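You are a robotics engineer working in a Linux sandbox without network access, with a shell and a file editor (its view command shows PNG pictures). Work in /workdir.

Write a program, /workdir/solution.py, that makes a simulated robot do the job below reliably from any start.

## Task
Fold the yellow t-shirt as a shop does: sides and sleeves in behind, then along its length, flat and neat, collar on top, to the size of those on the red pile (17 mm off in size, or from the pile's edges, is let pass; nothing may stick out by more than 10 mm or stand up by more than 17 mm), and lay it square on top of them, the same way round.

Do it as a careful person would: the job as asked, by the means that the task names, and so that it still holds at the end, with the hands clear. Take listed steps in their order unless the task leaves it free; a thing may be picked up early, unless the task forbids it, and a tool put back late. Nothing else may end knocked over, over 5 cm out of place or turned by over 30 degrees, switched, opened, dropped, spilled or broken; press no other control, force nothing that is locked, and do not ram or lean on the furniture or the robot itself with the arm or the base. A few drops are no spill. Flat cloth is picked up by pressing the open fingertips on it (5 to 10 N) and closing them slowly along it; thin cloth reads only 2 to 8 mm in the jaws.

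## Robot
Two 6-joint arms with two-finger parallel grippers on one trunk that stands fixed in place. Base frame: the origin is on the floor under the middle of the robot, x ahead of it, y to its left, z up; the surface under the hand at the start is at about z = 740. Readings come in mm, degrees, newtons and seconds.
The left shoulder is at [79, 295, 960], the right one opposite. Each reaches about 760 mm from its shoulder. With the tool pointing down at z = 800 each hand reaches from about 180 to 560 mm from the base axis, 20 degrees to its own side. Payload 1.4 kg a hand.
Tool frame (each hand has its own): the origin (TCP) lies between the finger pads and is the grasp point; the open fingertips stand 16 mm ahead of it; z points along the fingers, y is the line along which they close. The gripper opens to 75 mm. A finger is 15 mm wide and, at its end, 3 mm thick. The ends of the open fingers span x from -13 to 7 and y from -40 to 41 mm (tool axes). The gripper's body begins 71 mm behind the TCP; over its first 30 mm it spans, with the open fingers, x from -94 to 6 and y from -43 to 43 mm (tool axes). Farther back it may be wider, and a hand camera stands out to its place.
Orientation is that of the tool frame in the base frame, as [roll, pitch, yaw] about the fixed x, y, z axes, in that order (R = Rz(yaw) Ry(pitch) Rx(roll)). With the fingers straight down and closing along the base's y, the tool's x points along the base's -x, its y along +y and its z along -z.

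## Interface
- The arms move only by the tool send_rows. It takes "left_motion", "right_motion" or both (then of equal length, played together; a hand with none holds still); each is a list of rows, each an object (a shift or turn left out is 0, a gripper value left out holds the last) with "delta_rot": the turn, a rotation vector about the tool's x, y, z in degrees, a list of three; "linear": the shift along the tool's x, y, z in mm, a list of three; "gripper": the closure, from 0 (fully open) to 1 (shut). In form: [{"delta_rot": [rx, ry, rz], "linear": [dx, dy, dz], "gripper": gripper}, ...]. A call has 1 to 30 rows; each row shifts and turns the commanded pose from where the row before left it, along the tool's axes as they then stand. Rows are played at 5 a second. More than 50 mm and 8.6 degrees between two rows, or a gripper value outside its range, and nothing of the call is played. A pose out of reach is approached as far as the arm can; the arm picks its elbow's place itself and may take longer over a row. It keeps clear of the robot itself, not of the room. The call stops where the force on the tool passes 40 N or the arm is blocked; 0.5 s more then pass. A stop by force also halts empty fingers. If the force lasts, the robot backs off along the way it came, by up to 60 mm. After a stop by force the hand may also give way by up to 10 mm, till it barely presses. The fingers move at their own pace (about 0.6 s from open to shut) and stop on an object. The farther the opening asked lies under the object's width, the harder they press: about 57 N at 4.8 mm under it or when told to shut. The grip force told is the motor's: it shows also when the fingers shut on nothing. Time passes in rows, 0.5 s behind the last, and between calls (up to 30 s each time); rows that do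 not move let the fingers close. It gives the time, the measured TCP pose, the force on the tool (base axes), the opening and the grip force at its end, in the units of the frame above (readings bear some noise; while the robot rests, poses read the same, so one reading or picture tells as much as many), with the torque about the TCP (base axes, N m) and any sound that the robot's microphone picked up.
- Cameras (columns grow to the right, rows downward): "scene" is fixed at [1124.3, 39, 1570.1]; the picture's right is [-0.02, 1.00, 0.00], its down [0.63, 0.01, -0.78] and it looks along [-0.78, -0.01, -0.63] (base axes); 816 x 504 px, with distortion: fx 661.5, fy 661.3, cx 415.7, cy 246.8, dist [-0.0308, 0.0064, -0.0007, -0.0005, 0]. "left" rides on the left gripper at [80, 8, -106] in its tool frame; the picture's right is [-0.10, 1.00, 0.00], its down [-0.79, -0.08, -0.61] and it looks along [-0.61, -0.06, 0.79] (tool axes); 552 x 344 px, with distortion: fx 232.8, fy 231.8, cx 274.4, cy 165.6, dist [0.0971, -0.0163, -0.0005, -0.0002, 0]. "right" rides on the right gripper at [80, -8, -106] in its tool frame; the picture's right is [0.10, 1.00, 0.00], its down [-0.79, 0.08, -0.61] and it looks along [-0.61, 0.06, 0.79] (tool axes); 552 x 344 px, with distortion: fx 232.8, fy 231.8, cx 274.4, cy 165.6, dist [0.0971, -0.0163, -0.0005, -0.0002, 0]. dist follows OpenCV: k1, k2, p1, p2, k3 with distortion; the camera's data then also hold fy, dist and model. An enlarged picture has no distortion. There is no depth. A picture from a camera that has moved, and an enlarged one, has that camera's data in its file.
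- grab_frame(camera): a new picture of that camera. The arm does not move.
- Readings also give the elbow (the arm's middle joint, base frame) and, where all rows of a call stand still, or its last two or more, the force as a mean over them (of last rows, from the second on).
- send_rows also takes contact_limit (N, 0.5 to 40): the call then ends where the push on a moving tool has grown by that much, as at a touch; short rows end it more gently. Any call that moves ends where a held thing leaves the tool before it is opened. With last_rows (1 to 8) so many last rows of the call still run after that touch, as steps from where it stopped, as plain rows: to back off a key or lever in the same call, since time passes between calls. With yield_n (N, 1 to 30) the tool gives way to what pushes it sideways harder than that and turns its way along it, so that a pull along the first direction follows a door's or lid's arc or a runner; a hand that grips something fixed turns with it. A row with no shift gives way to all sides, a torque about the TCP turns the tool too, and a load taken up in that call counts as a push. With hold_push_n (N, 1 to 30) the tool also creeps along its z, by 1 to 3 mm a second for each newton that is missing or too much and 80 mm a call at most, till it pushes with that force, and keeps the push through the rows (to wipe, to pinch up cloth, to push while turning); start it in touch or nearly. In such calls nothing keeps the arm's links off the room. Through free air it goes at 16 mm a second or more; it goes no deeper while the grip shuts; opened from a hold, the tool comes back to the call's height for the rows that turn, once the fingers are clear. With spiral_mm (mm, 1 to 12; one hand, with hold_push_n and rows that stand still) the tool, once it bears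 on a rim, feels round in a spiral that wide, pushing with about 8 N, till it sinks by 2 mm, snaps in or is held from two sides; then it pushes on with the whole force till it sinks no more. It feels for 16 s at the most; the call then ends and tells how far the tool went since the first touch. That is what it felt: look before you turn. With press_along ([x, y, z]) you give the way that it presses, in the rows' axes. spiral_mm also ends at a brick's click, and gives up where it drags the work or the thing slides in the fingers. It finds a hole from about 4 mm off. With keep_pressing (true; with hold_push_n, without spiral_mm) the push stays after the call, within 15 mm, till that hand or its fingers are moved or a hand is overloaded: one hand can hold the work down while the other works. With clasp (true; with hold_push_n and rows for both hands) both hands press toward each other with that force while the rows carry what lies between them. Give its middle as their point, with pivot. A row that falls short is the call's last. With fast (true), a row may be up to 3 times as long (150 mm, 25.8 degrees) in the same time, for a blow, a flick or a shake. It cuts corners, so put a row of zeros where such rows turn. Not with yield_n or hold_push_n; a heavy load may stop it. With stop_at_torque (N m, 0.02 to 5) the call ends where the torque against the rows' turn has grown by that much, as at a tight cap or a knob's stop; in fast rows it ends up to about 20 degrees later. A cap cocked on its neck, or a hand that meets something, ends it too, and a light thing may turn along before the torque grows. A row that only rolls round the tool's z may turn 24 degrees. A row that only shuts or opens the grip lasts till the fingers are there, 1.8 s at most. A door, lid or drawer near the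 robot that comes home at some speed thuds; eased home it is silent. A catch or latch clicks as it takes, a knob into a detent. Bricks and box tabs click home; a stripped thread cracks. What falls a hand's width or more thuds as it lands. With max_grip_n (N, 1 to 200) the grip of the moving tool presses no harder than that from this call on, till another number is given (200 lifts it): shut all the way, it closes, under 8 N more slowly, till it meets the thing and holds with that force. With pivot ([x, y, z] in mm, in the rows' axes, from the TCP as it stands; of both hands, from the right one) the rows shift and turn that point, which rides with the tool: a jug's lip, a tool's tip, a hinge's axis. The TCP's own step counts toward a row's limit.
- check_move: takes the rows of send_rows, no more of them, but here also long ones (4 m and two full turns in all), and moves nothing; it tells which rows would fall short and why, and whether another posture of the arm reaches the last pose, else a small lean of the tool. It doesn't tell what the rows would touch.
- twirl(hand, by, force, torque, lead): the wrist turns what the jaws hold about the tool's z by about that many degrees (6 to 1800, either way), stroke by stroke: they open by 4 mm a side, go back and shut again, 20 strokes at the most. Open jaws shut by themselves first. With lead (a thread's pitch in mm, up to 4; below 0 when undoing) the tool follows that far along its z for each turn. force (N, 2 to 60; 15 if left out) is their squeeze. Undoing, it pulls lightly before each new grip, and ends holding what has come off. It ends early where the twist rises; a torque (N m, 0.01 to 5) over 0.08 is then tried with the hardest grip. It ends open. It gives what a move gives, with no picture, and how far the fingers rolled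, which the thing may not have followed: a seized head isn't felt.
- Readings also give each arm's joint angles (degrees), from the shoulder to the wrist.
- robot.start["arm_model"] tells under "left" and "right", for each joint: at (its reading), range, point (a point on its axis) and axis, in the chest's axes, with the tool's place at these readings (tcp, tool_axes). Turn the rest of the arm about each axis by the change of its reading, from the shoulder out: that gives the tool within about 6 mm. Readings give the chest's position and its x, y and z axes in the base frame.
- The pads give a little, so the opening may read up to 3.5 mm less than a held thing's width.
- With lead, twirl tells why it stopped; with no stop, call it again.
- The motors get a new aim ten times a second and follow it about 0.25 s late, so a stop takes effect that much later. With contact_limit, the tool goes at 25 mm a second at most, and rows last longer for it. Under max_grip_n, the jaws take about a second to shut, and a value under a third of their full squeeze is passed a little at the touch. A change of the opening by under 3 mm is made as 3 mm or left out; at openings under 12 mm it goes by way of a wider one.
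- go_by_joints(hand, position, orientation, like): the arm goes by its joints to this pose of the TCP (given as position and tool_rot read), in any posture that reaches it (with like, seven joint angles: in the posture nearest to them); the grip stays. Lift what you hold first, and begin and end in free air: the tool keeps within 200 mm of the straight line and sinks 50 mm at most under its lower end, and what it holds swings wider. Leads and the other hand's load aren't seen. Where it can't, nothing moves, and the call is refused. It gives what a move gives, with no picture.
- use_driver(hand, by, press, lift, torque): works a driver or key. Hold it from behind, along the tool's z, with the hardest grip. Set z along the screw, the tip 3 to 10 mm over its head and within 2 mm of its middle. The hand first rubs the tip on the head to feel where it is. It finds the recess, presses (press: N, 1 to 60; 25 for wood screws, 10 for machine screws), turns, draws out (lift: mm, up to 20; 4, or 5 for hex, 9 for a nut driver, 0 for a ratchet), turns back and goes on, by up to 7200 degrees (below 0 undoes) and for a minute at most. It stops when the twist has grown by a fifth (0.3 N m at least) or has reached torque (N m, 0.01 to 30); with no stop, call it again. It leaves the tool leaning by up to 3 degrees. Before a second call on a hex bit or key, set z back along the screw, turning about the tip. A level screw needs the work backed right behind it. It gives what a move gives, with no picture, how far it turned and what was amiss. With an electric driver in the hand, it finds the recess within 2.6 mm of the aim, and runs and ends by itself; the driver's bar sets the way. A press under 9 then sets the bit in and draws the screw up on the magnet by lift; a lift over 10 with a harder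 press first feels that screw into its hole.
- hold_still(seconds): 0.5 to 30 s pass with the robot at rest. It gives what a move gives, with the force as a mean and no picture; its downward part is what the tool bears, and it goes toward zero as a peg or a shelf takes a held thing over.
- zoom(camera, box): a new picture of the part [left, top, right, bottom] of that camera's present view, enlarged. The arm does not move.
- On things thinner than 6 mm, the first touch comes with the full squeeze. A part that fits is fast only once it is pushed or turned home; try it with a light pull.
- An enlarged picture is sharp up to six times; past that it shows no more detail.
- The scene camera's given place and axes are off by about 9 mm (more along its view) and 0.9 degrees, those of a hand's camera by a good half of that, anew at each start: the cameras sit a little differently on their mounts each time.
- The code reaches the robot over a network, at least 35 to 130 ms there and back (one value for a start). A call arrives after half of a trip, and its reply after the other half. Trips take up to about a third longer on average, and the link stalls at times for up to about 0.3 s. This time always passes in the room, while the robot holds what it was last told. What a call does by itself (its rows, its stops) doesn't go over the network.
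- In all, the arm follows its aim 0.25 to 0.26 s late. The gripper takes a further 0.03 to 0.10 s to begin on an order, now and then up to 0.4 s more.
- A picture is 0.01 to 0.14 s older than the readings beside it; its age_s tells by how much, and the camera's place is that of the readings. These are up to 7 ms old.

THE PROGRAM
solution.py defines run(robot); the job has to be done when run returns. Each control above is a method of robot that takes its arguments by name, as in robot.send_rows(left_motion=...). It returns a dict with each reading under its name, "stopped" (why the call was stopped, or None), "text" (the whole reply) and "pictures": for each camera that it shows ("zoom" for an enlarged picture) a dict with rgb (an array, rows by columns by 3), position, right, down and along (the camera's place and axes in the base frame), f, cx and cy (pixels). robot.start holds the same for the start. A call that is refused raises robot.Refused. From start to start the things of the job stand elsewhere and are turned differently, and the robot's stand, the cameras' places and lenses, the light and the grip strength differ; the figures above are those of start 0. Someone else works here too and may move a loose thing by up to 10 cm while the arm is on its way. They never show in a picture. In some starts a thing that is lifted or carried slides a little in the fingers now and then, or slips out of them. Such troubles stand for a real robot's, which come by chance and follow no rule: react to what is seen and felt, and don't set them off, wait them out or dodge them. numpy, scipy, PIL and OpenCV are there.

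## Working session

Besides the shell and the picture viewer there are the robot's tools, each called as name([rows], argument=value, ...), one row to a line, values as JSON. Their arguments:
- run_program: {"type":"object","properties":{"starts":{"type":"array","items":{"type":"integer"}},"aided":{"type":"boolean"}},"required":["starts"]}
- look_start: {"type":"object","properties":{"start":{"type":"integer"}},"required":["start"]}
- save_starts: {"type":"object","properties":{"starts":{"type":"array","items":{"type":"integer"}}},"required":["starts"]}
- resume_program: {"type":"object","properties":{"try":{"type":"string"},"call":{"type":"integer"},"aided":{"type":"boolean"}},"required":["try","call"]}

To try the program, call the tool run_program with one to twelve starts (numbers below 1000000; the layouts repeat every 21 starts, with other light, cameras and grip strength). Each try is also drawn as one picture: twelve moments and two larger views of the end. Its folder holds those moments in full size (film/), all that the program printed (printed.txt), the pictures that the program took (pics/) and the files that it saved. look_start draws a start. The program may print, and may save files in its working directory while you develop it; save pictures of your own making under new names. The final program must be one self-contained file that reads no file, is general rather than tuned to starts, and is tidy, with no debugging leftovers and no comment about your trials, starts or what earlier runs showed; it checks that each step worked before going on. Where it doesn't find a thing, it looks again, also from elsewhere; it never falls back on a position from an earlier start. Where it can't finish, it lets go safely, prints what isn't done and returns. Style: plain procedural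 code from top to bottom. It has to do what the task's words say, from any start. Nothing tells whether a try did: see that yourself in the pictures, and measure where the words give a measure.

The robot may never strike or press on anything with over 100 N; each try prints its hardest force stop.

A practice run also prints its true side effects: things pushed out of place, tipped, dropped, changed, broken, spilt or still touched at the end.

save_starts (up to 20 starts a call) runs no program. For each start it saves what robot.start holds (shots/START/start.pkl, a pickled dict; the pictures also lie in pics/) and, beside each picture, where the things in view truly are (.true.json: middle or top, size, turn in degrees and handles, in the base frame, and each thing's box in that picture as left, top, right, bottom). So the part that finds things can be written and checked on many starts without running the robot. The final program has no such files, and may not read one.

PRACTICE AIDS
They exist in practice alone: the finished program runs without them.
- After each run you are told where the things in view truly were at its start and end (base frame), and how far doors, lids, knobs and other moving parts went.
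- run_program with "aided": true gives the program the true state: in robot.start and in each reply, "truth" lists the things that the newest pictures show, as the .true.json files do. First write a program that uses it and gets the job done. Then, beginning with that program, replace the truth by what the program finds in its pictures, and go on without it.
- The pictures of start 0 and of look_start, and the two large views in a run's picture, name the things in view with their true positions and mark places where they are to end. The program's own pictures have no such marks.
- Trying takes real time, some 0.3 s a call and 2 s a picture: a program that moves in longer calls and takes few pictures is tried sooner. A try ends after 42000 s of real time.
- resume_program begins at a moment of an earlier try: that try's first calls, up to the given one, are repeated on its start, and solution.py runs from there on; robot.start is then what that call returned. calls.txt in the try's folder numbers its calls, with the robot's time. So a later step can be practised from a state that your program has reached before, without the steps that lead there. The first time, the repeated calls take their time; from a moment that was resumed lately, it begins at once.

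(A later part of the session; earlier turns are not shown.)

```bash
    cost = (np.minimum(pushed[left], pushed[right]) ** 2).mean(1) / 70 ** 2 + (220 / (length(points[left] - points[right]) + 1)) ** 4
    cost += 3 * (ease(pinching_room(bot, "left", tracks) - 25)[left] + ease(pinching_room(bot, "right", tracks) - 25)[right]
                 + ease(pair_room(bot, {"left": tracks[left], "right": tracks[right]}) - 15)) / len(poses)
    return [(HANDS, points[[left[i], right[i]]]) for i in np.argsort(cost)[:40:10]]


def plan_slide(bot, shirt, pose, goal, swing):
    """The move that presses on the shirt and slides it to a goal, while its middle goes straight and it turns by `swing`."""
    middle = from_table(pose, shirt.points.mean(0))
    first, last = moved(pose, *middle), np.r_[to_table(goal, middle), pose[2] + swing]
    poses = moved(np.linspace(first, last, int(max(length(last[:2] - first[:2]) / 35, abs(swing) / 9, 2)) + 2), *-middle)
    rooms = lying_room(bot, placed(poses, from_table(pose, shirt.outline[::8]))).min(1)
    best = SimpleNamespace(strain=np.inf)
    if rooms.min() < min(rooms[0], rooms[-1], 0) - 8:
        return best
    for hands, points in places_to_press(bot, shirt, poses):
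        tracks = np.moveaxis(placed(poses, points), 1, 0)
        for choice in itertools.product(*(sliding_postures(bot, hand, track, poses[:, 2]) for hand, track in zip(hands, tracks))):
            paths = {hand: q for hand, (_, q) in zip(hands, choice)}
            gap = room_between(*(arm_balls(bot.arms[hand], paths.get(hand, PARKED)) for hand in HANDS)).min()
            total = sum(cost for cost, _ in choice) + crowding(gap - 16)
            if total < best.strain:
                best = SimpleNamespace(strain=total, paths=paths, goal=poses[-1])
        if best.strain < 4 and len(hands) == 2:
            break
    return best


def slide(bot, move):
    dev_move(bot, move)  #DEV
    paths = {}
    for hand, q in move.paths.items():
        ways = unit(np.gradient(tip_pose(bot.arms[hand], q)[0] * [1, 1, 0], axis=0))
        ways[0] = 0
        paths[hand] = [backed_off(bot, hand, q[0], height) for height in (40, 12)] + list(
            pushing(bot.arms[hand], q, SLIDE_FORCE * (0.5 * ways[:, None] - [0, 0, 1])))
    if hover(bot, move.paths, FULL_OPENING):
        play(bot, paths, speed=np.r_[260, 130, 130, [200] * (len(q) - 1)])
        dev_note(bot, "slid", move)  #DEV
        regain_aim(bot)
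        play(bot, {hand: [backed_off(bot, hand, joints_now(bot, hand), z) for z in (1, 30, 130)] for hand in paths},
             speed=np.array([200, 200, 400]))


def make_way(bot, shirt, pose, cost_at, plan_at):
    """Slide the shirt toward a pose at which the next move is easy, and give the pose that it should then have.

    `cost_at` tells roughly how hard that move is at many poses, and `plan_at` plans it at one.
    """
    middle = from_table(pose, shirt.points.mean(0))
    rim = cv2.approxPolyDP(cv2.convexHull(from_table(pose, shirt.outline).astype(np.float32)), 10, True)[:, 0]
    rim = np.vstack([rim, (rim + np.roll(rim, 1, 0)) / 2])
    middles = all_poses(bot)
    goals = moved(middles, *-middle)
    rooms = lying_room(bot, placed(goals, rim)).min(1)
    middles, goals, rooms = (x[rooms > -15] for x in (middles, goals, rooms))
    cost = (cost_at(goals) + ease(rooms) + length(middles[:, :2] - shirt.points.mean(0)) / 250
            + np.abs(wrap(goals[:, 2] - pose[2])) / 60)
    for goal in goals[best_few(middles, cost, 8)]:
        if plan_at(goal).strain < EASY - 2:
            swing = wrap(goal[2] - pose[2])
            swings = [swing, swing - 360 * np.sign(swing)][:1 + (abs(swing) > 140)]
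            for share, swing in itertools.product((1, 0.7, 0.45, 0.25), swings):
                partway = np.r_[(1 - share) * to_table(pose, middle) + share * to_table(goal, middle), pose[2] + share * swing]
                move = plan_slide(bot, shirt, pose, moved(partway, *-middle), share * swing)
                if move.strain < 12:
                    dev_say("make way", pose, "->", goal, "share", share)  #DEV
                    slide(bot, move)
                    return move.goal
    return None
E
cat > parts/p4_spread.py <<'E'
# ---------------------------------------------------------------- spreading the shirt

LONGEST_HANG = 520.0
SHOULDER = np.array([-44.0, 144])


def way_up(first, top, level, hang, count=6):
    """Places through which a hand lifts cloth till it hangs free above `top`, and the share of the way."""
    share = np.linspace(0, 1, count + 1)
    heights = first[2] + 30 + (level + hang + 15 - first[2] - 30) * (1 - (1 - share) ** 1.3)
    return np.vstack([first, at_height(first[:2] + (top - first[:2]) * share[:, None] ** 1.3, heights)]), np.r_[0, share]


def way_down(lay, level, hang, run):
    """Places through which a hand lays hanging cloth out behind it; it draws the cloth at first and ends steeply."""
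    share = np.array([0.87, 0.72, 0.56, 0.4, 0.26, 0.13, 0.05, 0])
    return at_height(lay[:2] - run * share[:, None] ** 1.35 * heading(lay[2]), level + 15 + hang * share)


def plan_draw_out(bot, grip, jaws):
    """The move that lifts the shirt at one grip and lays it out in a line, so that its lowest point trails."""
    lays = all_poses(bot)
    lying = [[-x, y] for x in (120, 300, 470) for y in (-90, 90)]
    lays = lays[lying_room(bot, placed(lays, lying)).min(1) > -60]
    tops = moved(lays, -LONGEST_HANG)[:, :2]
    common = ease(lying_room(bot, placed(lays, lying)), off_platform(tops) - 30) + length(tops - grip) / 1500
    for ends in ([[0, 0], [-410, 40]], [[0, 0], [-480, -40]]):
        common += np.min([pinching_cost(bot, hands, lays, ends, None) for hands in (HANDS, HANDS[::-1])], 0) / 2
    options = []
    for hand in HANDS:
        cost = common + ease(laying_room(bot, hand, lays[:, :2]), pinching_room(bot, hand, grip[None]),
                             lifting_room(bot, hand, at_height(tops, bot.table_z + LONGEST_HANG + 15)))
        options += [(cost[i], hand, lays[i], tops[i]) for i in best_few(lays, cost, 3)]
    for _, hand, lay, top in sorted(options, key=lambda option: option[0]):
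        track = np.vstack([way_up(at_height(grip, bot.table_z), top, bot.table_z, LONGEST_HANG)[0],
                           way_down(lay, bot.table_z, LONGEST_HANG, LONGEST_HANG)])
        move = plan_move(bot, {hand: track}, {hand: jaws}, np.zeros(len(track)), (50, 1000))
        if move.strain < UNFIT - 3:
            move.kind, move.lay, move.lying = "line", lay, to_table(lay, lying + [[20, 0], [-LONGEST_HANG, 0]])
            move.speeds = np.r_[150, [480] * 6, [400] * 5, [260] * 3]
            return move


def swing_to(hands, apart, lays, side):
    """How far the line between two hands turns, without their crossing, from the bearing `apart` to its place in each lay."""
    ahead = 90 * SIDE[hands[0]]
    return wrap(lays[..., 2] + 90 * side - ahead) - wrap(apart - ahead)


def laying_cost(bot, hands, lays, side, cloth):
    """How hard it is for two hands to lay hanging cloth out, the first hand ending on this side (1 left) of each lay."""
    ends, tops = (dict(zip(hands, np.moveaxis(placed(lays, mirrored([x, side * cloth.span / 2])), 1, 0))) for x in (0, -cloth.run))
    cost = ease(pair_room(bot, ends), pair_room(bot, tops))
    for hand in hands:
        cost += ease(710 - length(ends[hand] - bot.arms[hand].root[:2]), off_platform(ends[hand]) - 40, off_platform(tops[hand]) - 15,
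                     lifting_room(bot, hand, at_height(tops[hand], cloth.level + cloth.hang + 15)) + 10)
    return cost


def plan_lay(bot, hands, grips, jaws, lay, side, cloth, over=None):
    """The move that lifts cloth at two grips and lays it out; with `over`, it rises above that place before it travels."""
    apart = grips[0] - grips[1]
    swing = swing_to(hands, bearing(apart), lay, side)
    first, top = at_height(grips.mean(0), bot.table_z), moved(lay, -cloth.run)[:2]
    if over is None:
        up, share = way_up(first, top, cloth.level, cloth.hang)
    else:
        up, _ = way_up(first, over, cloth.level, cloth.hang, 4)
        across = between(up[-1], np.r_[top, up[-1, 2]], max(length(top - over) / 55, abs(swing) / 13, 2))
        up, share = np.vstack([up, across]), np.r_[np.zeros(len(up)), between(0, 1, len(across))]
    middles = np.vstack([up, way_down(lay, cloth.level, cloth.hang, cloth.run)])
    share = np.r_[share, np.ones(len(middles) - len(share))]
    spans = length(apart) + (cloth.span - length(apart)) * share
    halves = at_height(heading(bearing(apart) + swing * share) * spans[:, None] / 2, 0)
    move = plan_move(bot, dict(zip(hands, (middles + halves, middles - halves))), dict(zip(hands, jaws)), swing * share,
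                     cloth.slack, np.r_[cloth.comb * heading(lay[2]), 0])
    move.lay, move.speeds = lay, np.r_[150, [min(cloth.hang + 60, 380)] * (len(middles) - 5), [200] * 3]
    return move


def plan_spread(bot, kind, grips, jaws, cloth, lying, wanted):
    """The best move that lifts the shirt at two grips, stretches it and lays it out behind the hands; None if there is none.

    `lying` are points of the cloth in the frame of a lay in which the first grip ends on the left.
    `wanted(lays, side)` gives the further cost of each lay in which the first grip ends on that side.
    """
    options = []
    for side in (1, -1):
        lays = all_poses(bot)
        rooms = lying_room(bot, placed(lays, np.vstack([lying * [1, side], mirrored([-cloth.run, 120])])))
        lays, rooms = lays[rooms.min(1) > -50], rooms[rooms.min(1) > -50]
        common = ease(rooms) + wanted(lays, side)
        for hands in (HANDS, HANDS[::-1]):
            cost = (common + laying_cost(bot, hands, lays, side, cloth) + pinching_cost(bot, hands, np.zeros((1, 3)), grips, None)
                    + 0.5 * (swing_to(hands, bearing(grips[0] - grips[1]), lays, side) / 120) ** 2)
            options += [(cost[i], hands, side, lays[i]) for i in best_few(lays, cost, 4)]
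    best = None
    for cost, hands, side, lay in sorted(options, key=lambda option: option[0])[:8]:
        if best and best.cost < cost + 1.5:
            break
        move = plan_lay(bot, hands, grips, jaws, lay, side, cloth)
        move.kind, move.cost, move.lying = kind, cost + move.strain / 3, to_table(lay, lying * [1, side])
        if move.strain < UNFIT - 3 and (best is None or move.cost < best.cost):
            best = move
    return best


def regrip_cost(bot, poses, grips, jaws=None):
    return np.min([pinching_cost(bot, hands, poses, grips, jaws) for hands in (HANDS, HANDS[::-1])], 0)


def plan_by_ends(bot, shirt, ends):
    """Spread a shirt that lies in a line by its two ends; if the first is a cuff, the shoulders come to trail."""
    grips, jaws = zip(*(grip_at_tip(shirt, end) for end in ends))
    cloth = SimpleNamespace(span=length(grips[0] - grips[1]) + 30, hang=320, run=335, level=bot.table_z, slack=(50, 70), comb=0)
    lying = np.vstack([mirrored(point) for point in ((10, 250), (-160, 200), (-310, 140))])

    def wanted(lays, side):
        return sum(regrip_cost(bot, lays, [[-175, way * 165], [-280, -way * 90]]) for way in (1, -1)) / 2

    return plan_spread(bot, "ends", np.array(grips), jaws, cloth, lying, wanted)


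def plan_by_shoulders(bot, shirt, pose, face_up):
    """Lay the shirt out flat by its shoulders, if possible face down and where it is easily folded."""
    shoulder = dev_shoulder(SHOULDER)  #DEV
    grips = grips_near(shirt, pose, mirrored(shoulder + [10, 5]), 14)
    x = shoulder[0] - 14
    cloth = SimpleNamespace(span=length(grips[0] - grips[1]) + 10, hang=SHIRT_LENGTH + x, run=SHIRT_LENGTH + x + 45,
                            level=bot.table_z, slack=(35, 30), comb=25)

    def wanted(lays, side):
        if face_up == (side < 0):
            return folding_cost(bot, moved(lays, -x))
        return 8 + regrip_cost(bot, lays, mirrored([0, shoulder[1]]), 0)

    return plan_spread(bot, "shoulders", to_table(pose, grips), [pose[2]] * 2, cloth, SHIRT_CORNERS[[2, 5, 8, 10, 13, 16]] - [x, 0], wanted)


def plan_by_hem(bot, shirt, pose):
    """Lay the shirt out by the corners of its hem, so that the shoulders come to trail."""
    grips = grips_near(shirt, pose, mirrored(HEM_CORNER), 13)
    cloth = SimpleNamespace(span=length(grips[0] - grips[1]) + 10, hang=415, run=450, level=bot.table_z, slack=(45, 45), comb=25)
    lying = np.vstack([mirrored(point) for point in ((15, 155), (-290, 220), (-415, 60))])
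    return plan_spread(bot, "hem", to_table(pose, grips), [pose[2]] * 2, cloth, lying,
                       lambda lays, side: regrip_cost(bot, lays, mirrored([-360, SHOULDER[1]]), 0))


def lies_flat(shirt, pose, part):
    gaps, fits = rim_gaps(shirt, pose)
    dev_say("flat?", pose, "fit %.2f" % fits[part & BODY_RIM].mean(), "gap %.0f" % gaps[part & (BODY_RIM | YOKE_RIM)].max(), "cuffs", map_value(shirt.distance, to_table(pose, mirrored(CUFF))))  #DEV
    return fits[part & BODY_RIM].mean() > 0.55 and gaps[part & (BODY_RIM | YOKE_RIM)].max() < 25


def plan_sleeve(bot, shirt, pose, side):
    """The move that draws a drooping sleeve out to its place."""
    x, y = from_table(pose, shirt.outline).T
    tip = shirt.outline[np.argmax(np.where((x > -290) & (x < -60), side * y - 0.3 * x, 0))]
    grip = grips_near(shirt, pose, from_table(pose, tip[None]), 11)
    move = plan_pull(bot, pose, grip, (CUFF * [1, side])[None], 14)
    move.kind, move.lying, move.opening = "sleeve", to_table(pose, SHIRT_CORNERS), 26
    return move if move.strain < 3 * EASY else None


def plan_opening(bot, shirt, last):
    """The move that opens a shirt further, by what its outline shows of it; `last` is the move before, if that worked."""
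    move = None
    if len(shirt.points) * CELL ** 2 > 75000:
        top, _ = match_rim(shirt, TOP_RIM)
        hem, hem_share = match_rim(shirt, HEM_RIM)
        gaps, fits = rim_gaps(shirt, top)
        dev_say("top?", top, "top %.2f yoke %.2f gap %.0f cover %.2f hem %.2f" % (fits[TOP_RIM].mean(), fits[YOKE_RIM].mean(), np.abs(gaps[YOKE_RIM]).max(), covered(shirt, top, (-150, -120), (-45, 120)), hem_share), dev_neck(bot, top))  #DEV
        if fits[YOKE_RIM].mean() > 0.45 and np.abs(gaps[YOKE_RIM]).max() < 28 and covered(shirt, top, (-150, -120), (-45, 120)) > 0.85:
            move = plan_by_shoulders(bot, shirt, top, shows_front(bot, top))
        if not move and hem_share > 0.72:
            move = plan_by_hem(bot, shirt, hem)
    drawn = last is not None and last.kind == "line"
    along = from_table(last.lay, shirt.outline)[:, 0] if drawn else 0
    if not move and drawn and np.ptp(along) > 435:
        move = plan_by_ends(bot, shirt, [tip_near(shirt, shirt.outline[i], 25) for i in (along.argmax(), along.argmin())])
    if not move:
        out_of_reach = np.maximum(25 - np.max([pinching_room(bot, hand, shirt.outline) for hand in HANDS], 0), 0)
        cost = cloth_around(shirt, 40) + out_of_reach / 100 + 0.001 * along
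        if not drawn:
            cuff = to_table(match_rim(shirt, CUFF_RIM)[0], HALF_SHIRT[5:7])
            cost += 0.004 * length(shirt.outline[:, None] - cuff).min(1)
        move = plan_draw_out(bot, *grip_at_tip(shirt, shirt.outline[cost.argmin()]))
    if not move:
        raise GiveUp("the shirt is not spread out: no hand can lift it")
    return move


def spread(bot):
    """Work on the shirt till it lies flat and face down; gives it and its pose."""
    shirt, last, drawn_sleeves = find_shirt(bot, None, 8), None, set()
    for _ in range(20):
        pose, _ = match_rim(shirt, BODY_RIM)
        if lies_flat(shirt, pose, True) and not shows_front(bot, pose):
            short = [side for side in (1, -1) if side not in drawn_sleeves and map_value(shirt.distance, to_table(pose, [CUFF * [1, side]]))[0] > 15]
            if not short:
                return shirt, pose
            drawn_sleeves.add(short[0])
            move = plan_sleeve(bot, shirt, pose, short[0])
            if not move:
                continue
        else:
            move, drawn_sleeves = plan_opening(bot, shirt, last), set()
        last = move if carry_out(bot, move) else None
        shirt = find_shirt(bot, move.lying if last else np.vstack([move.lying, shirt.outline[::20]]))
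    raise GiveUp("the shirt is not spread out")
E
cat > parts/p5_fold.py <<'E'
# ---------------------------------------------------------------- folding

FOLDED = np.array([226.0, 188.0])
BEND = 12.0                                              # a fold comes to lie so far inside the line that the hands are mirrored about
SIDE_GRIPS = np.array([CUFF + [12, 0], HEM_CORNER])


def arc(start, end, level, last_height):
    """A flat arc that turns a flap over without pulling at the cloth that lies."""
    share = np.linspace(0, 1, 9)
    heights = last_height * share + (10 + 0.3 * length(end - start)) * np.sin(np.pi * share)
    return at_height(start + (end - start) * (1 - np.cos(np.pi * share[:, None])) / 2, level + heights)


def plan_pull(bot, pose, grips, ends, last_height):
    """The move that pinches at one or two grips and turns the cloth over to these ends, all in the frame of a pose."""
    starts, ends = to_table(pose, grips), to_table(pose, ends)
    way = unit((ends - starts).mean(0))
    tracks = [arc(start, end, bot.table_z, last_height) for start, end in zip(starts, ends)]
    move = easiest(plan_move(bot, dict(zip(hands, tracks)), dict.fromkeys(hands, bearing(way)), np.zeros(len(tracks[0])),
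                             (30, 25), np.r_[30 * way, -7]) for hands in itertools.permutations(HANDS, len(grips)))
    move.follows = np.eye(2) - 2 * np.outer(way, way)
    return move


def pull_cost(bot, poses, grips, ends):
    """Roughly how hard that move is, with two hands, at each of many poses."""
    way = unit(np.mean(ends - grips, 0))
    costs = []
    for hands in (HANDS, HANDS[::-1]):
        places = dict(zip(hands, np.moveaxis(placed(poses, ends + 15 * way), 1, 0)))
        costs.append(pinching_cost(bot, hands, poses, grips, bearing(way))
                     + ease(pair_room(bot, places), *(laying_room(bot, hand, places[hand]) for hand in hands)))
    return np.min(costs, 0)


def side_cost(bot, poses, side):
    grips = (SIDE_GRIPS - [-8, 13]) * [1, side]
    return pull_cost(bot, poses, grips, grips * [1, -1] + [0, side * (FOLDED[1] + 2 * BEND)])


def hem_cost(bot, poses):
    grips = mirrored([15 - SHIRT_LENGTH, FOLDED[1] / 2 - 15])
    return pull_cost(bot, poses, grips, grips * [-1, 1] - [2 * (FOLDED[0] + BEND), 0])


def folding_cost(bot, poses):
    """How hard it is to fold a shirt that lies flat at these poses; between the folds it can be slid, at a price."""
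    sides = [side_cost(bot, poses, side) for side in (1, -1)]
    return np.minimum(*sides) + 0.6 * np.minimum(np.maximum(*sides), 4) + 0.4 * np.minimum(hem_cost(bot, poses), 4)


def folded_edge(shirt, pose, side):
    """The straight edge on one side of a shirt, as the pose of its point beside the collar."""
    x, y = from_table(pose, shirt.outline).T
    on_edge = (side * y > 20) & (x > 25 - SHIRT_LENGTH) & (x < -45)
    if on_edge.sum() > 40:
        slope, offset = np.polyfit(x[on_edge], y[on_edge], 1)
        dev_say("edge", side, "at", side * offset, side * (offset - 430 * slope), "rough", np.abs(y[on_edge] - slope * x[on_edge] - offset).max())  #DEV
        if np.std(y[on_edge] - slope * x[on_edge]) < 8 and abs(slope) < 0.1 and abs(side * (offset - 100 * slope) - FOLDED[1] / 2) < 25:
            return moved(pose, 0, offset, np.degrees(np.arctan(slope)))
    raise Spoilt("a side is not folded in straight")


def find_unfolded(bot, pose, folded_side):
    """Look at a shirt that should lie flat near a pose, but for one folded side (0 for none)."""
    shirt = find_shirt(bot, to_table(pose, SHIRT_CORNERS), 5)
    part = RIM_Y * folded_side < 55
    pose, _ = match_rim(shirt, BODY_RIM & part, pose[2] + np.arange(-36, 37, 3.0))
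    if not lies_flat(shirt, pose, part):
        raise Spoilt("the shirt no longer lies flat")
    return shirt, pose


def find_folded(bot, pose, size, height):
    """Look at a shirt that should lie folded to about this size near a pose."""
    shirt = find_shirt(bot, to_table(pose, corners_of(size + 40)), height)
    pose, seen = measure_folded(shirt, pose[2])
    dev_folded(bot, shirt, pose, seen)  #DEV
    if np.abs(seen - size).max() > 45:
        raise Spoilt("the shirt is not folded to its size")
    return shirt, pose, seen


def try_move(bot, shirt, pose, cost_at, plan_at):
    """Do the move that `plan_at` plans, or else slide the shirt to where it is easier.

    Gives the move if it was done, and the pose at which the shirt is to be looked for.
    """
    move = plan_at(pose)
    dev_say("try at", pose, "strain %.1f" % move.strain, "rough %.1f" % cost_at(pose[None])[0])  #DEV
    if move.strain > EASY:
        goal = make_way(bot, shirt, pose, cost_at, plan_at)
        if goal is not None:
            return None, goal
        if move.strain > 4 * EASY:
            raise GiveUp("the shirt is not folded: the arms can't reach round it")
    if carry_out(bot, move):
        return move, pose
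    bot.misses += 1
    return None, pose


def fold_side(bot, shirt, pose, side, folded_side):
    """Fold one side in with its sleeve; gives the pose at which the shirt then lies."""
    bot.misses = 0
    for _ in range(8):
        line = np.array([0, side * (FOLDED[1] / 2 + BEND), 0])
        if folded_side:
            edge = moved(folded_edge(shirt, pose, folded_side), 0, side * (FOLDED[1] + BEND))
            line = np.r_[from_table(pose, edge[:2]), edge[2] - pose[2]]
        grips = grips_near(shirt, pose, SIDE_GRIPS * [1, side], 13 + 3 * bot.misses)
        ends = to_table(line, from_table(line, grips) * [1, -1])

        def cost_at(poses):
            return pull_cost(bot, poses, grips, ends) + 0.4 * np.minimum(hem_cost(bot, poses) if folded_side else side_cost(bot, poses, -side), 4)

        def plan_at(pose):
            move = plan_pull(bot, pose, grips, ends, 24)
            move.kind, move.opening = "side", 26 + 5 * bot.misses
            return move

        move, pose = try_move(bot, shirt, pose, cost_at, plan_at)
        if move:
            return pose
        shirt, pose = find_unfolded(bot, pose, folded_side)
    raise Spoilt("a side is not folded in")


def fold_length(bot, pose):
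    """Fold the hem of the long strip, whose middle is near this pose, up to the shoulders; gives the pose of the pack."""
    bot.misses = 0
    for _ in range(8):
        shirt, pose, size = find_folded(bot, pose, np.array([SHIRT_LENGTH, FOLDED[1]]), 7)
        grips = grips_near(shirt, pose, corners_of(size)[1:3], 15 + 3 * bot.misses)
        ends = grips * [-1, 1] + [size[0] - 2 * (FOLDED[0] + BEND), 0]

        def plan_at(pose):
            move = plan_pull(bot, pose, grips, ends, 30)
            move.kind, move.opening = "length", 30 + 5 * bot.misses
            return move

        move, pose = try_move(bot, shirt, pose, lambda poses: pull_cost(bot, poses, grips, ends), plan_at)
        if move:
            return moved(pose, (size[0] - FOLDED[0]) / 2)
    raise Spoilt("the shirt is not folded along its length")


def fold(bot, shirt, pose):
    """Fold a shirt that lies flat and face down; gives the pose of the pack, which is still face down."""
    first = min((1, -1), key=lambda side: side_cost(bot, pose[None], side)[0])
    pose = fold_side(bot, shirt, pose, first, 0)
    shirt, pose = find_unfolded(bot, pose, first)
    pose = fold_side(bot, shirt, pose, -first, first)
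    return fold_length(bot, moved(pose, -SHIRT_LENGTH / 2))
E
cat > parts/p6_pile.py <<'E'
# ---------------------------------------------------------------- onto the pile

TRAIL = 190.0                                            # a pack drawn by a corner follows like a trailer this long
DRAG_LIFT = 90.0


def trailing(skew, distance):
    """What is left of the angle between a drawn pack and its straight way after some distance."""
    return 2 * np.degrees(np.arctan(np.tan(np.radians(wrap(skew)) / 2) * np.exp(-distance / TRAIL)))


def drag_ways(bot, hand, poses, grip, steers):
    """For a pack at each pose, the best bend in the way by which a hand draws it at `grip` onto the pile, and its cost.

    The last leg runs along the pile's diagonal, or off it by one of the angles `steers`.
    """
    last = bot.pile.pose[2] + bearing(grip)
    legs, steers = (x.ravel() for x in np.meshgrid(np.arange(270, 471, 25.0), steers))
    end = to_table(bot.pile.pose, grip)
    bends = end - legs[:, None] * heading(last + steers)
    starts = placed(poses, [grip])
    distance, way = length(bends - starts), bearing(bends - starts)
    skew = wrap(poses[:, 2:] + bearing(grip) - way)
    at_bend = way + trailing(skew, distance)
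    second_skew = wrap(at_bend - last - steers)
    error = steers + trailing(second_skew, legs)
    middles = (starts + bends) / 2 - length(grip) * heading(way + trailing(skew, distance / 2))[..., :]
    rooms = [730 - length(bends - bot.arms[hand].root[:2]), off_platform(bends) - 50, off_pile(bot, bends) + 10,
             lying_room(bot, middles) - 105, lying_room(bot, bends - length(grip) * heading(at_bend)) - 105,
             pinching_room(bot, hand, starts, poses[:, 2:] + bearing(grip)), 720 - length(end - bot.arms[hand].root[:2])]
    cost = (sum(ease(np.broadcast_to(room, skew.shape).ravel()) for room in rooms).reshape(skew.shape)
            + (skew / 55) ** 4 * np.minimum(distance / 40, 1) + (second_skew / 30) ** 2 + (distance + legs) / 500 + (steers / 12) ** 2)
    if np.ptp(steers):
        cost += error ** 2
    return bends[cost.argmin(1)], cost.min(1)


def drag_cost(bot, poses):
    grips = mirrored(np.array([-1, 1]) * (FOLDED / 2 - 15))
    return np.min([drag_ways(bot, hand, poses, grip, [0.0])[1] for hand in HANDS for grip in grips], 0)


def plan_drag(bot, pose, grips):
    """The move that draws the pack by one of these corners up onto the pile."""
    ways = [(hand, grip, *(x[0] for x in drag_ways(bot, hand, pose[None], grip, np.arange(-25, 26, 1.0)))) for hand in HANDS for grip in grips]
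    hand, grip, bend, cost = min(ways, key=lambda way: way[3])
    start, first = to_table(pose, grip), pose[2] + bearing(grip)
    end = to_table(bot.pile.pose, grip - 6 * unit(grip))
    leg, total = length(end - bend), length(end - bend) + length(bend - start)
    lifts = DRAG_LIFT * np.array([0.95, 0.7, 0.4, 0])
    to_go = np.r_[total, np.linspace(total - 10, 52, int(total / 45)), lifts ** 2 / (lifts + 130)]
    places = np.stack([np.interp(to_go, [0, leg, total], x) for x in zip(end, bend, start)], 1)
    heights = np.interp(to_go, [52, 160, 300, 380], [bot.pile.top + DRAG_LIFT, bot.pile.top + 63, bot.pile.top + 30, bot.table_z + 45])
    heights[:2], heights[-4:] = bot.table_z + np.array([0, 25]), bot.pile.top + 14 + 0.85 * lifts
    angles = [first]
    for step in np.diff(places, axis=0):
        angles.append(angles[-1] + trailing(angles[-1] - bearing(step), length(step)) - wrap(angles[-1] - bearing(step)))
    move = plan_move(bot, {hand: at_height(places, heights)}, {hand: first}, np.array(angles) - first, (25, 8))
    move.kind, move.strain, move.speeds = "drag", move.strain + 1.5 * cost, 240
    move.follows = turn(2, bot.pile.pose[2] - pose[2])[:2, :2]
    return move


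def hanging_pack(grips, size, level):
    """The pack as it hangs from two grips at its fold, to be laid on this level."""
    hang = size[0] / 2 - grips[:, 0].mean()
    return SimpleNamespace(span=length(grips[0] - grips[1]), hang=hang, run=hang + 30, level=level, slack=(25, 12), comb=0)


def lay_for(landings, grips):
    """Where the hands end when the pack, held at two grips at its fold, is turned over and laid at these poses."""
    return moved(landings, grips[:, 0].mean() + 4, -grips[:, 1].mean(), 180)


def turning_cost(bot, hands, poses, grips, lays):
    swing = swing_to(hands, poses[:, 2] + 90, lays, 1)
    return pinching_cost(bot, hands, poses, grips, 0) + (swing / 75) ** 2


def choose_landing(bot, pose, size, grips):
    """Where to lay the pack when it is turned over: on the pile if both hands reach that, else where it can be drawn there.

    Gives a few choices of hands, pose and level, the best first.
    """
    landings = all_poses(bot)
    lying = np.vstack([corners_of(size + 30), mirrored([size[0] / 2 + 40, 0]), mirrored([0, size[1] / 2 + 15])])
    landings = landings[lying_room(bot, placed(landings, lying)).min(1) > 0]
    options = []
    for hands in (HANDS, HANDS[::-1]):
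        for poses, level in ((bot.pile.pose[None], bot.pile.top), (landings, bot.table_z)):
            cost = laying_cost(bot, hands, lay_for(poses, grips), 1, hanging_pack(grips, size, level))
            poses, cost = poses[cost < 5], cost[cost < 5]
            if len(poses) and dev_direct(level > bot.table_z):  #DEV
                cost += np.minimum(turning_cost(bot, hands, pose[None], grips, lay_for(poses, grips)), 3)
                if level == bot.table_z:
                    drags = drag_cost(bot, poses)
                    cost += 2 + np.minimum(drags, 6 + np.log1p(drags))
                options += [(cost[i], hands, poses[i], level) for i in best_few(poses, cost, 3)]
    return [option[1:] for option in sorted(options, key=lambda option: option[0])]


def plan_turn_over(bot, pose, size, grips, hands, landing, level):
    move = plan_lay(bot, hands, to_table(pose, grips), [pose[2]] * 2, lay_for(landing, grips), 1, hanging_pack(grips, size, level),
                    to_table(pose, [size[0] / 2 - 60, 0]))
    move.kind, move.follows = "turn over", (turn(2, landing[2]) * [1, -1, 1] @ turn(2, -pose[2]))[:2, :2]
    return move


def turn_over(bot, pose):
    """Lift the pack at its fold and lay it collar up; gives the pose and the level at which it lies."""
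    bot.misses = 0
    for _ in range(8):
        shirt, pose, size = find_folded(bot, pose, FOLDED, 12)
        find_pile(bot, to_table(bot.pile.pose, corners_of(bot.pile.size + 40)))
        grips = grips_near(shirt, pose, corners_of(size)[1:3], 17 + 3 * bot.misses)
        for hands, landing, level in choose_landing(bot, pose, size, grips):
            easy_start = np.array([480 + 0.0, 0, landing[2] + 180])
            if min(plan_turn_over(bot, at, size, grips, hands, landing, level).strain for at in (pose, easy_start)) < EASY + 3:
                break
        dev_say("landing", hands, landing, level)  #DEV
        move, pose = try_move(bot, shirt, pose, lambda poses: turning_cost(bot, hands, poses, grips, lay_for(landing, grips)),
                              lambda pose: plan_turn_over(bot, pose, size, grips, hands, landing, level))
        if move:
            return landing, level
    raise Spoilt("the folded shirt is not turned collar up")


def drag_onto_pile(bot, pose):
    bot.misses = 0
    for _ in range(8):
        shirt, pose, size = find_folded(bot, pose, FOLDED, 12)
        grips = grips_near(shirt, pose, corners_of(size)[1:3], 15 + 3 * bot.misses)
        move, pose = try_move(bot, shirt, pose, lambda poses: drag_cost(bot, poses), lambda pose: plan_drag(bot, pose, grips))
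        if move:
            return
    raise Spoilt("the folded shirt is not on the pile")


def plan_nudge(bot, shirt, pose, size):
    """The short pull at its rim that brings the pack most nearly square on the pile; None if none helps."""
    corners = corners_of(size)
    wanted = from_table(pose, to_table(bot.pile.pose, corners)) - corners
    pulls = np.mgrid[-60:61:2, -60:61:2].reshape(2, -1).T.astype(float)
    options = []
    for grip in grips_near(shirt, pose, np.vstack([corners, (corners + np.roll(corners, 1, 0)) / 2]), 15):
        turns = (grip[0] * pulls[:, 1] - grip[1] * pulls[:, 0]) / (80 ** 2 + length(grip) ** 2)
        left = wanted - pulls[:, None] - turns[:, None, None] * ((corners - grip)[:, ::-1] * [-1, 1])
        errors = np.sqrt((left ** 2).sum(-1).mean(1)) + 1000 * (unit(pulls) @ unit(grip) < 0.25)
        best = errors.argmin()
        options.append((errors[best] + 3 * (grip[0] > 50), grip, pulls[best], np.degrees(turns[best])))
    for error, grip, pull, swing in sorted(options, key=lambda option: option[0]):
        if error < 0.8 * np.sqrt((wanted ** 2).sum(1).mean()):
            start, end = to_table(pose, [grip, grip + pull])
            share = np.array([0, 0, 0.3, 0.7, 1, 1])
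            track = at_height(start + share[:, None] * (end - start), bot.pile.top + np.array([0, 16, 24, 24, 20, 14]))
            move = easiest(plan_move(bot, {hand: track}, {hand: pose[2] + bearing(grip)}, swing * share, (35, 10)) for hand in HANDS)
            move.kind, move.follows, move.speeds = "nudge", np.eye(2), 120
            dev_say("nudge", grip, pull, "left %.1f" % error, "strain %.1f" % move.strain)  #DEV
            if move.strain < 2 * EASY:
                return move


def square_on_pile(bot):
    """Nudge the pack till it lies square on the pile; gives by how much its edges are still off."""
    for attempt in range(4):
        shirt, pose, size = find_folded(bot, bot.pile.pose, FOLDED, 54)
        off = np.abs(from_table(bot.pile.pose, to_table(pose, corners_of(size))) - corners_of(size)).max()
        dev_say("ON PILE", from_table(bot.pile.pose, pose[:2]), "turn %.1f" % wrap(pose[2] - bot.pile.pose[2]), "size", size, "off %.1f" % off)  #DEV
        move = off > 8 and attempt < 3 and plan_nudge(bot, shirt, pose, size)
        if not move:
            return off
        carry_out(bot, move)
E
cat > parts/p7_run.py <<'E'
# ---------------------------------------------------------------- the job

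def do_job(bot):
    survey(bot)
    find_pile(bot)
    for _ in range(3):
        try:
            pose, level = turn_over(bot, fold(bot, *spread(bot)))
            if level < bot.pile.top:
                drag_onto_pile(bot, pose)
            square_on_pile(bot)
            return
        except Spoilt as reason:
            dev_spoilt(bot, reason)  #DEV
            failure = reason
    raise failure


def run(robot):
    bot = wake(robot)
    try:
        do_job(bot)
    except GiveUp as reason:
        print("Not done:", reason)
    travel(bot, dict.fromkeys(HANDS, PARKED), FULL_OPENING)
E
cat > hooks.py <<'E'
# ================= development hooks
import os, sys, time, pickle, traceback
sys.path.insert(0,'/workdir/dev')
from rec import Rec
np.set_printoptions(precision=1,suppress=True,linewidth=220)
try: START=int(os.getcwd().split('start')[-1].split('_')[0])
except Exception: START=0
DEV=SimpleNamespace(last='heap',marks=[],t0=time.time(),limit=100*60,peeks=True,spoilt=0)
def dev_say(*a): print(*a,flush=True)
def _things(bot,name): return [t for t in (getattr(bot.robot,'truth',None) or []) if name in t['name']]
def slim(bot):
    return {k:v for k,v in vars(bot).items() if k in('errors','arms','scene_errors','table','table_z','pile','mounts','casts','fingertips')}|{'lenses':{h:{k:v for k,v in l.items() if k!='rgb'} for h,l in bot.lenses.items()}}
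def dev_pile(bot): print('PILE',bot.pile.pose,bot.pile.size,[(t['centre'],t['yaw']) for t in _things(bot,'red')])
def dev_look(bot,shirt,height):
    bot.robot.note('look',what=DEV.last,bot=slim(bot),views=[{a:b for a,b in vars(v).items() if a not in('masks','rgb')} for v in shirt.views],outline=shirt.outline,truth=bot.robot.truth,marks=DEV.marks,height=height)
    y=_things(bot,'yellow'); print(f'LOOK #{bot.robot.n} after {DEV.last} t={(time.time()-DEV.t0)/60:.0f}min area',len(shirt.points)*4,'views',len(shirt.views),{k:y[0][k] for k in('centre','top_z')} if y else None,flush=True)
    DEV.marks=[]
    if time.time()-DEV.t0>DEV.limit: raise GiveUp('dev time limit')
def dev_neck(bot,pose):
    y=_things(bot,'yellow'); return ('neck',from_table(pose,y[0]['neck'][:2])) if y else ''
def dev_truth_face(bot,pose):
    y=_things(bot,'yellow')
    if not y: return None
    c=from_table(pose,np.array(y[0]['own_corners'])[:,:2])[:,1]; return bool(c[3]>c[2])
def dev_face(bot,pose,picture):
    face=dev_truth_face(bot,pose); bot.robot.note('collar',picture=picture.astype('f2'),face=face,pose=pose,after=DEV.last,neck=dev_neck(bot,pose)); print('FACE up' if face else 'FACE down'); return face
def dev_move(bot,move):
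    DEV.last=getattr(move,'kind','slide'); slide=DEV.last=='slide'
    P={h:tip_pose(bot.arms[h],p[[0,-1 if slide else -3]]) for h,p in move.paths.items()}; DEV.marks=[p for t,_ in P.values() for p in t]
    print('MOVE',DEV.last,'strain %.1f'%move.strain,'cost %.1f'%getattr(move,'cost',0),getattr(move,'lay',getattr(move,'goal','')),*[f"{h} {t[0]}->{t[1]} jaws {bearing(T[:,:,1])} lean {np.degrees(np.arccos(-T[:,2,2]))}" for h,(t,T) in P.items()],flush=True)
    bot.robot.note('move',kind=DEV.last,paths=move.paths)
def dev_note(bot,what,move):
    i={'missed':0,'got':0,'slid':-1}.get(what,-3)
    print('  ',what,*[f"{h} {tip_now(bot,h)-tip_pose(bot.arms[h],p[i])[0]} w{bot.reply[h+'_gripper_width']}" for h,p in move.paths.items()],bot.reply['stopped'] or '',flush=True)
    if what in('missed','lost'): DEV.last+=' '+what; print(bot.reply['text'][:400])
    if what in('laid','lost','missed','slid') and DEV.peeks:
        dev_peek(bot,np.mean([tip_now(bot,h) for h in move.paths],0),260,f'{DEV.last} {what}')
def dev_peek(bot,point,half,tag):
    lens=bot.robot.start['pictures']['scene']; v=SimpleNamespace(camera='scene',nudge=np.zeros(3),told=told_pose(lens)); W,H=816,504
    C,A=camera_pose(bot,v); c=pixels_of(lens,(point-C)@A); r=lens['f']*half/length(point-C)*np.array([1,H/W]); c=np.clip(c,r,[W,H]-r)
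    try: bot.robot.zoom(camera='scene',box=np.clip(np.r_[c-r,c+r],0,[W,H,W,H]).astype(int).tolist()); bot.robot.note('peek',tag=tag)
    except Exception as e: print('peek',e)
def dev_folded(bot,shirt,pose,size):
    out=off_box(from_table(pose,shirt.outline),-size/2,size/2); print('FOLDED',pose,size,'out %.1f in %.1f'%(out.max(),out.min()),dev_neck(bot,pose)); bot.robot.note('box',pose=pose,size=size)
def dev_spoilt(bot,reason):
    print('SPOILT',reason); DEV.spoilt+=1
def dev_shoulder(s):
    y=V.shoulder; return np.array([np.interp(y,HALF_SHIRT[2:6,1],HALF_SHIRT[2:6,0]),y])
def dev_direct(on_pile): return V.direct or not on_pile
V=SimpleNamespace(shoulder=[115,138,160][START%3],direct=(START//3)%2==0)
_run=run
def run(robot):
    print(V)
    try: _run(Rec(robot))
    except Exception: traceback.print_exc(file=sys.stdout)
    print('END cpu',time.process_time(),'min',(time.time()-DEV.t0)/60); print(' '*3000)
E
cat > build.py <<'E'
"""build.py [dev|final]"""
import glob,sys,re
src='\n\n'.join(open(f).read() for f in sorted(glob.glob('/workdir/dev/parts/p*.py')))
dev=src+'\n\n'+open('/workdir/dev/hooks.py').read()
open('/workdir/dev/lib.py','w').write(dev)
if sys.argv[1:]==['dev']: open('/workdir/solution.py','w').write(dev)
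if sys.argv[1:]==['final']: open('/workdir/solution.py','w').write(''.join(l for l in src.splitlines(True) if not l.rstrip().endswith('#DEV')))
E
python3 - <<'E'
p='/workdir/dev/rec.py'; s=open(p).read()
s=s.replace("cv2.imencode('.png',p['rgb'],[cv2.IMWRITE_PNG_COMPRESSION,1])[1]","cv2.imencode('.jpg',p['rgb'],[cv2.IMWRITE_JPEG_QUALITY,92,cv2.IMWRITE_JPEG_SAMPLING_FACTOR,cv2.IMWRITE_JPEG_SAMPLING_FACTOR_444])[1]")
s=s.replace("        pickle.dump((s.n,name,k,d),s.f); s.f.flush()","        if s.f.tell()>20e6: s.part+=1; s.f=open(f'log{s.part}.pkl','wb')\n        pickle.dump((s.n,name,k,d),s.f); s.f.flush()")
s=s.replace("s.f=open('log.pkl','wb');","s.part=0; s.f=open('log.pkl','wb');")
s=s.replace("""    with open(path+'/log.pkl','rb') as f:
        while True:
            try: e=pickle.load(f)
            except Exception: break
            out.append(e)""","""    for part in ['']+list(range(1,20)):
        if not os.path.exists(f'{path}/log{part}.pkl'): break
        with open(f'{path}/log{part}.pkl','rb') as f:
            while True:
                try: e=pickle.load(f)
                except Exception: break
                out.append(e)""")
open(p,'w').write(s)
E
python3 build.py; cat > t_rec.py <<'E'
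from dbg import *
S=pickle.load(open('/workdir/dev/setA.pkl','rb'))
for i,s in enumerate(S):
    sh=shape_of(np.unpackbits(s['patch']).reshape(MAP_SHAPE)>0); area=len(sh.points)*4
    if area<68000: continue
    top,_=match_rim(sh,TOP_RIM); hem,hs=match_rim(sh,HEM_RIM); gaps,fits=rim_gaps(sh,top)
    print(i,s['label'],area,"top %.2f yoke %.2f gap %.0f cover %.2f hem %.2f"%(fits[TOP_RIM].mean(),fits[YOKE_RIM].mean(),np.abs(gaps[YOKE_RIM]).max(),covered(sh,top,(-150,-120),(-45,120)),hs),from_table(top,s['truth']['neck'][:2]) if s['truth'] else '',end=' ')
    pose,_=match_rim(sh,BODY_RIM); lies_flat(sh,pose,True)
E
./py t_rec.py
```

```text
2 07_1#94 stage1 71248 top 0.30 yoke 0.50 gap 52 cover 1.00 hem 0.50 [-115.9  127.8] flat? [150.  235.  185.8] fit 0.38 gap 245 cuffs [104.1 141.4]
3 07_1#111 stage2 100512 top 0.68 yoke 0.74 gap 12 cover 1.00 hem 0.48 [-15.3  -5. ] flat? [511.8 -81.6 320.4] fit 0.34 gap 200 cuffs [-4.6 13.4]
4 07_1#128 stage3 105708 top 0.31 yoke 0.27 gap 58 cover 0.94 hem 0.95 [-118.9   10.7] flat? [137.9  46.2 184.5] fit 0.71 gap 121 cuffs [ 3.1 -3. ]
12 07_12#135 stage2 94980 top 0.61 yoke 0.78 gap 10 cover 1.00 hem 0.46 [-18.8  -5.7] flat? [712.6  64.4   0.1] fit 0.33 gap 179 cuffs [ 71.7 105.3]
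13 07_12#152 stage3 108776 top 0.34 yoke 0.34 gap 52 cover 1.00 hem 0.90 [-133.5   36.6] flat? [169.8  16.7 182.2] fit 0.68 gap 105 cuffs [-4.2  3.6]
20 07_18#111 stage2 93120 top 0.54 yoke 0.65 gap 12 cover 1.00 hem 0.51 [-14.7  10.1] flat? [270.3 -37.1 178. ] fit 0.35 gap 182 cuffs [136.7  54.7]
31 07_5#111 stage2 70672 top 0.44 yoke 0.64 gap 22 cover 0.82 hem 0.49 [-8.  -1.1] flat? [674.5  45.9   4.2] fit 0.34 gap 185 cuffs [177.9 136.8]
45 08_1#9 before 100136 top 0.67 yoke 0.76 gap 12 cover 1.00 hem 0.47 [-15.2  -4.3] flat? [713.1  87.6   0.6] fit 0.32 gap 157 cuffs [121.   85.2]
46 08_1#28 laid 116944 top 0.35 yoke 0.20 gap 87 cover 1.00 hem 0.83 [-55.2  92.2] flat? [204.   56.8 182.1] fit 0.60 gap 67 cuffs [ 6.7 47.2]
47 08_1#42 fold 1 100068 top 0.34 yoke 0.29 gap 53 cover 1.00 hem 0.68 [-27.3 -74.8] flat? [205.   41.9 184.3] fit 0.48 gap 87 cuffs [125.9  37.5]
48 08_1#56 fold 1 90628 top 0.33 yoke 0.45 gap 19 cover 1.00 hem 0.54 [-144.3 -155. ] flat? [216.5  20.6 187.8] fit 0.39 gap 94 cuffs [139.4  23.6]
49 08_1#70 fold - 78632 top 0.32 yoke 0.44 gap 15 cover 1.00 hem 0.51 [-144.2 -154.9] flat? [433.6 393.8  88.8] fit 0.38 gap 195 cuffs [97.9 87.8]
51 09_1#9 before 105428 top 0.30 yoke 0.27 gap 57 cover 0.94 hem 0.95 [-117.9    9.8] flat? [138.2  45.7 184.7] fit 0.70 gap 123 cuffs [ 3.4 -3.3]
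52 09_1#25 laid 137420 top 0.41 yoke 0.94 gap 3 cover 1.00 hem 0.84 [-14.4  -1.4] flat? [229.2  69.  178.5] fit 0.79 gap 12 cuffs [17.5 20. ]
53 09_1#39 fold 1 101200 top 0.29 yoke 0.29 gap 124 cover 0.64 hem 0.62 [-381.6 -110. ] flat? [227.3  75.4 177.7] fit 0.52 gap 86 cuffs [145.2  26.2]
54 09_1#53 fold 1 100376 top 0.32 yoke 0.29 gap 76 cover 1.00 hem 0.59 [-135.3 -220.6] flat? [240.   71.5 178. ] fit 0.45 gap 85 cuffs [142.   22.4]
55 09_1#67 fold - 85480 top 0.29 yoke 0.29 gap 77 cover 0.99 hem 0.60 [-138.5 -220.4] flat? [534.7 411.8  87.2] fit 0.41 gap 233 cuffs [ 57.2 141.5]
```

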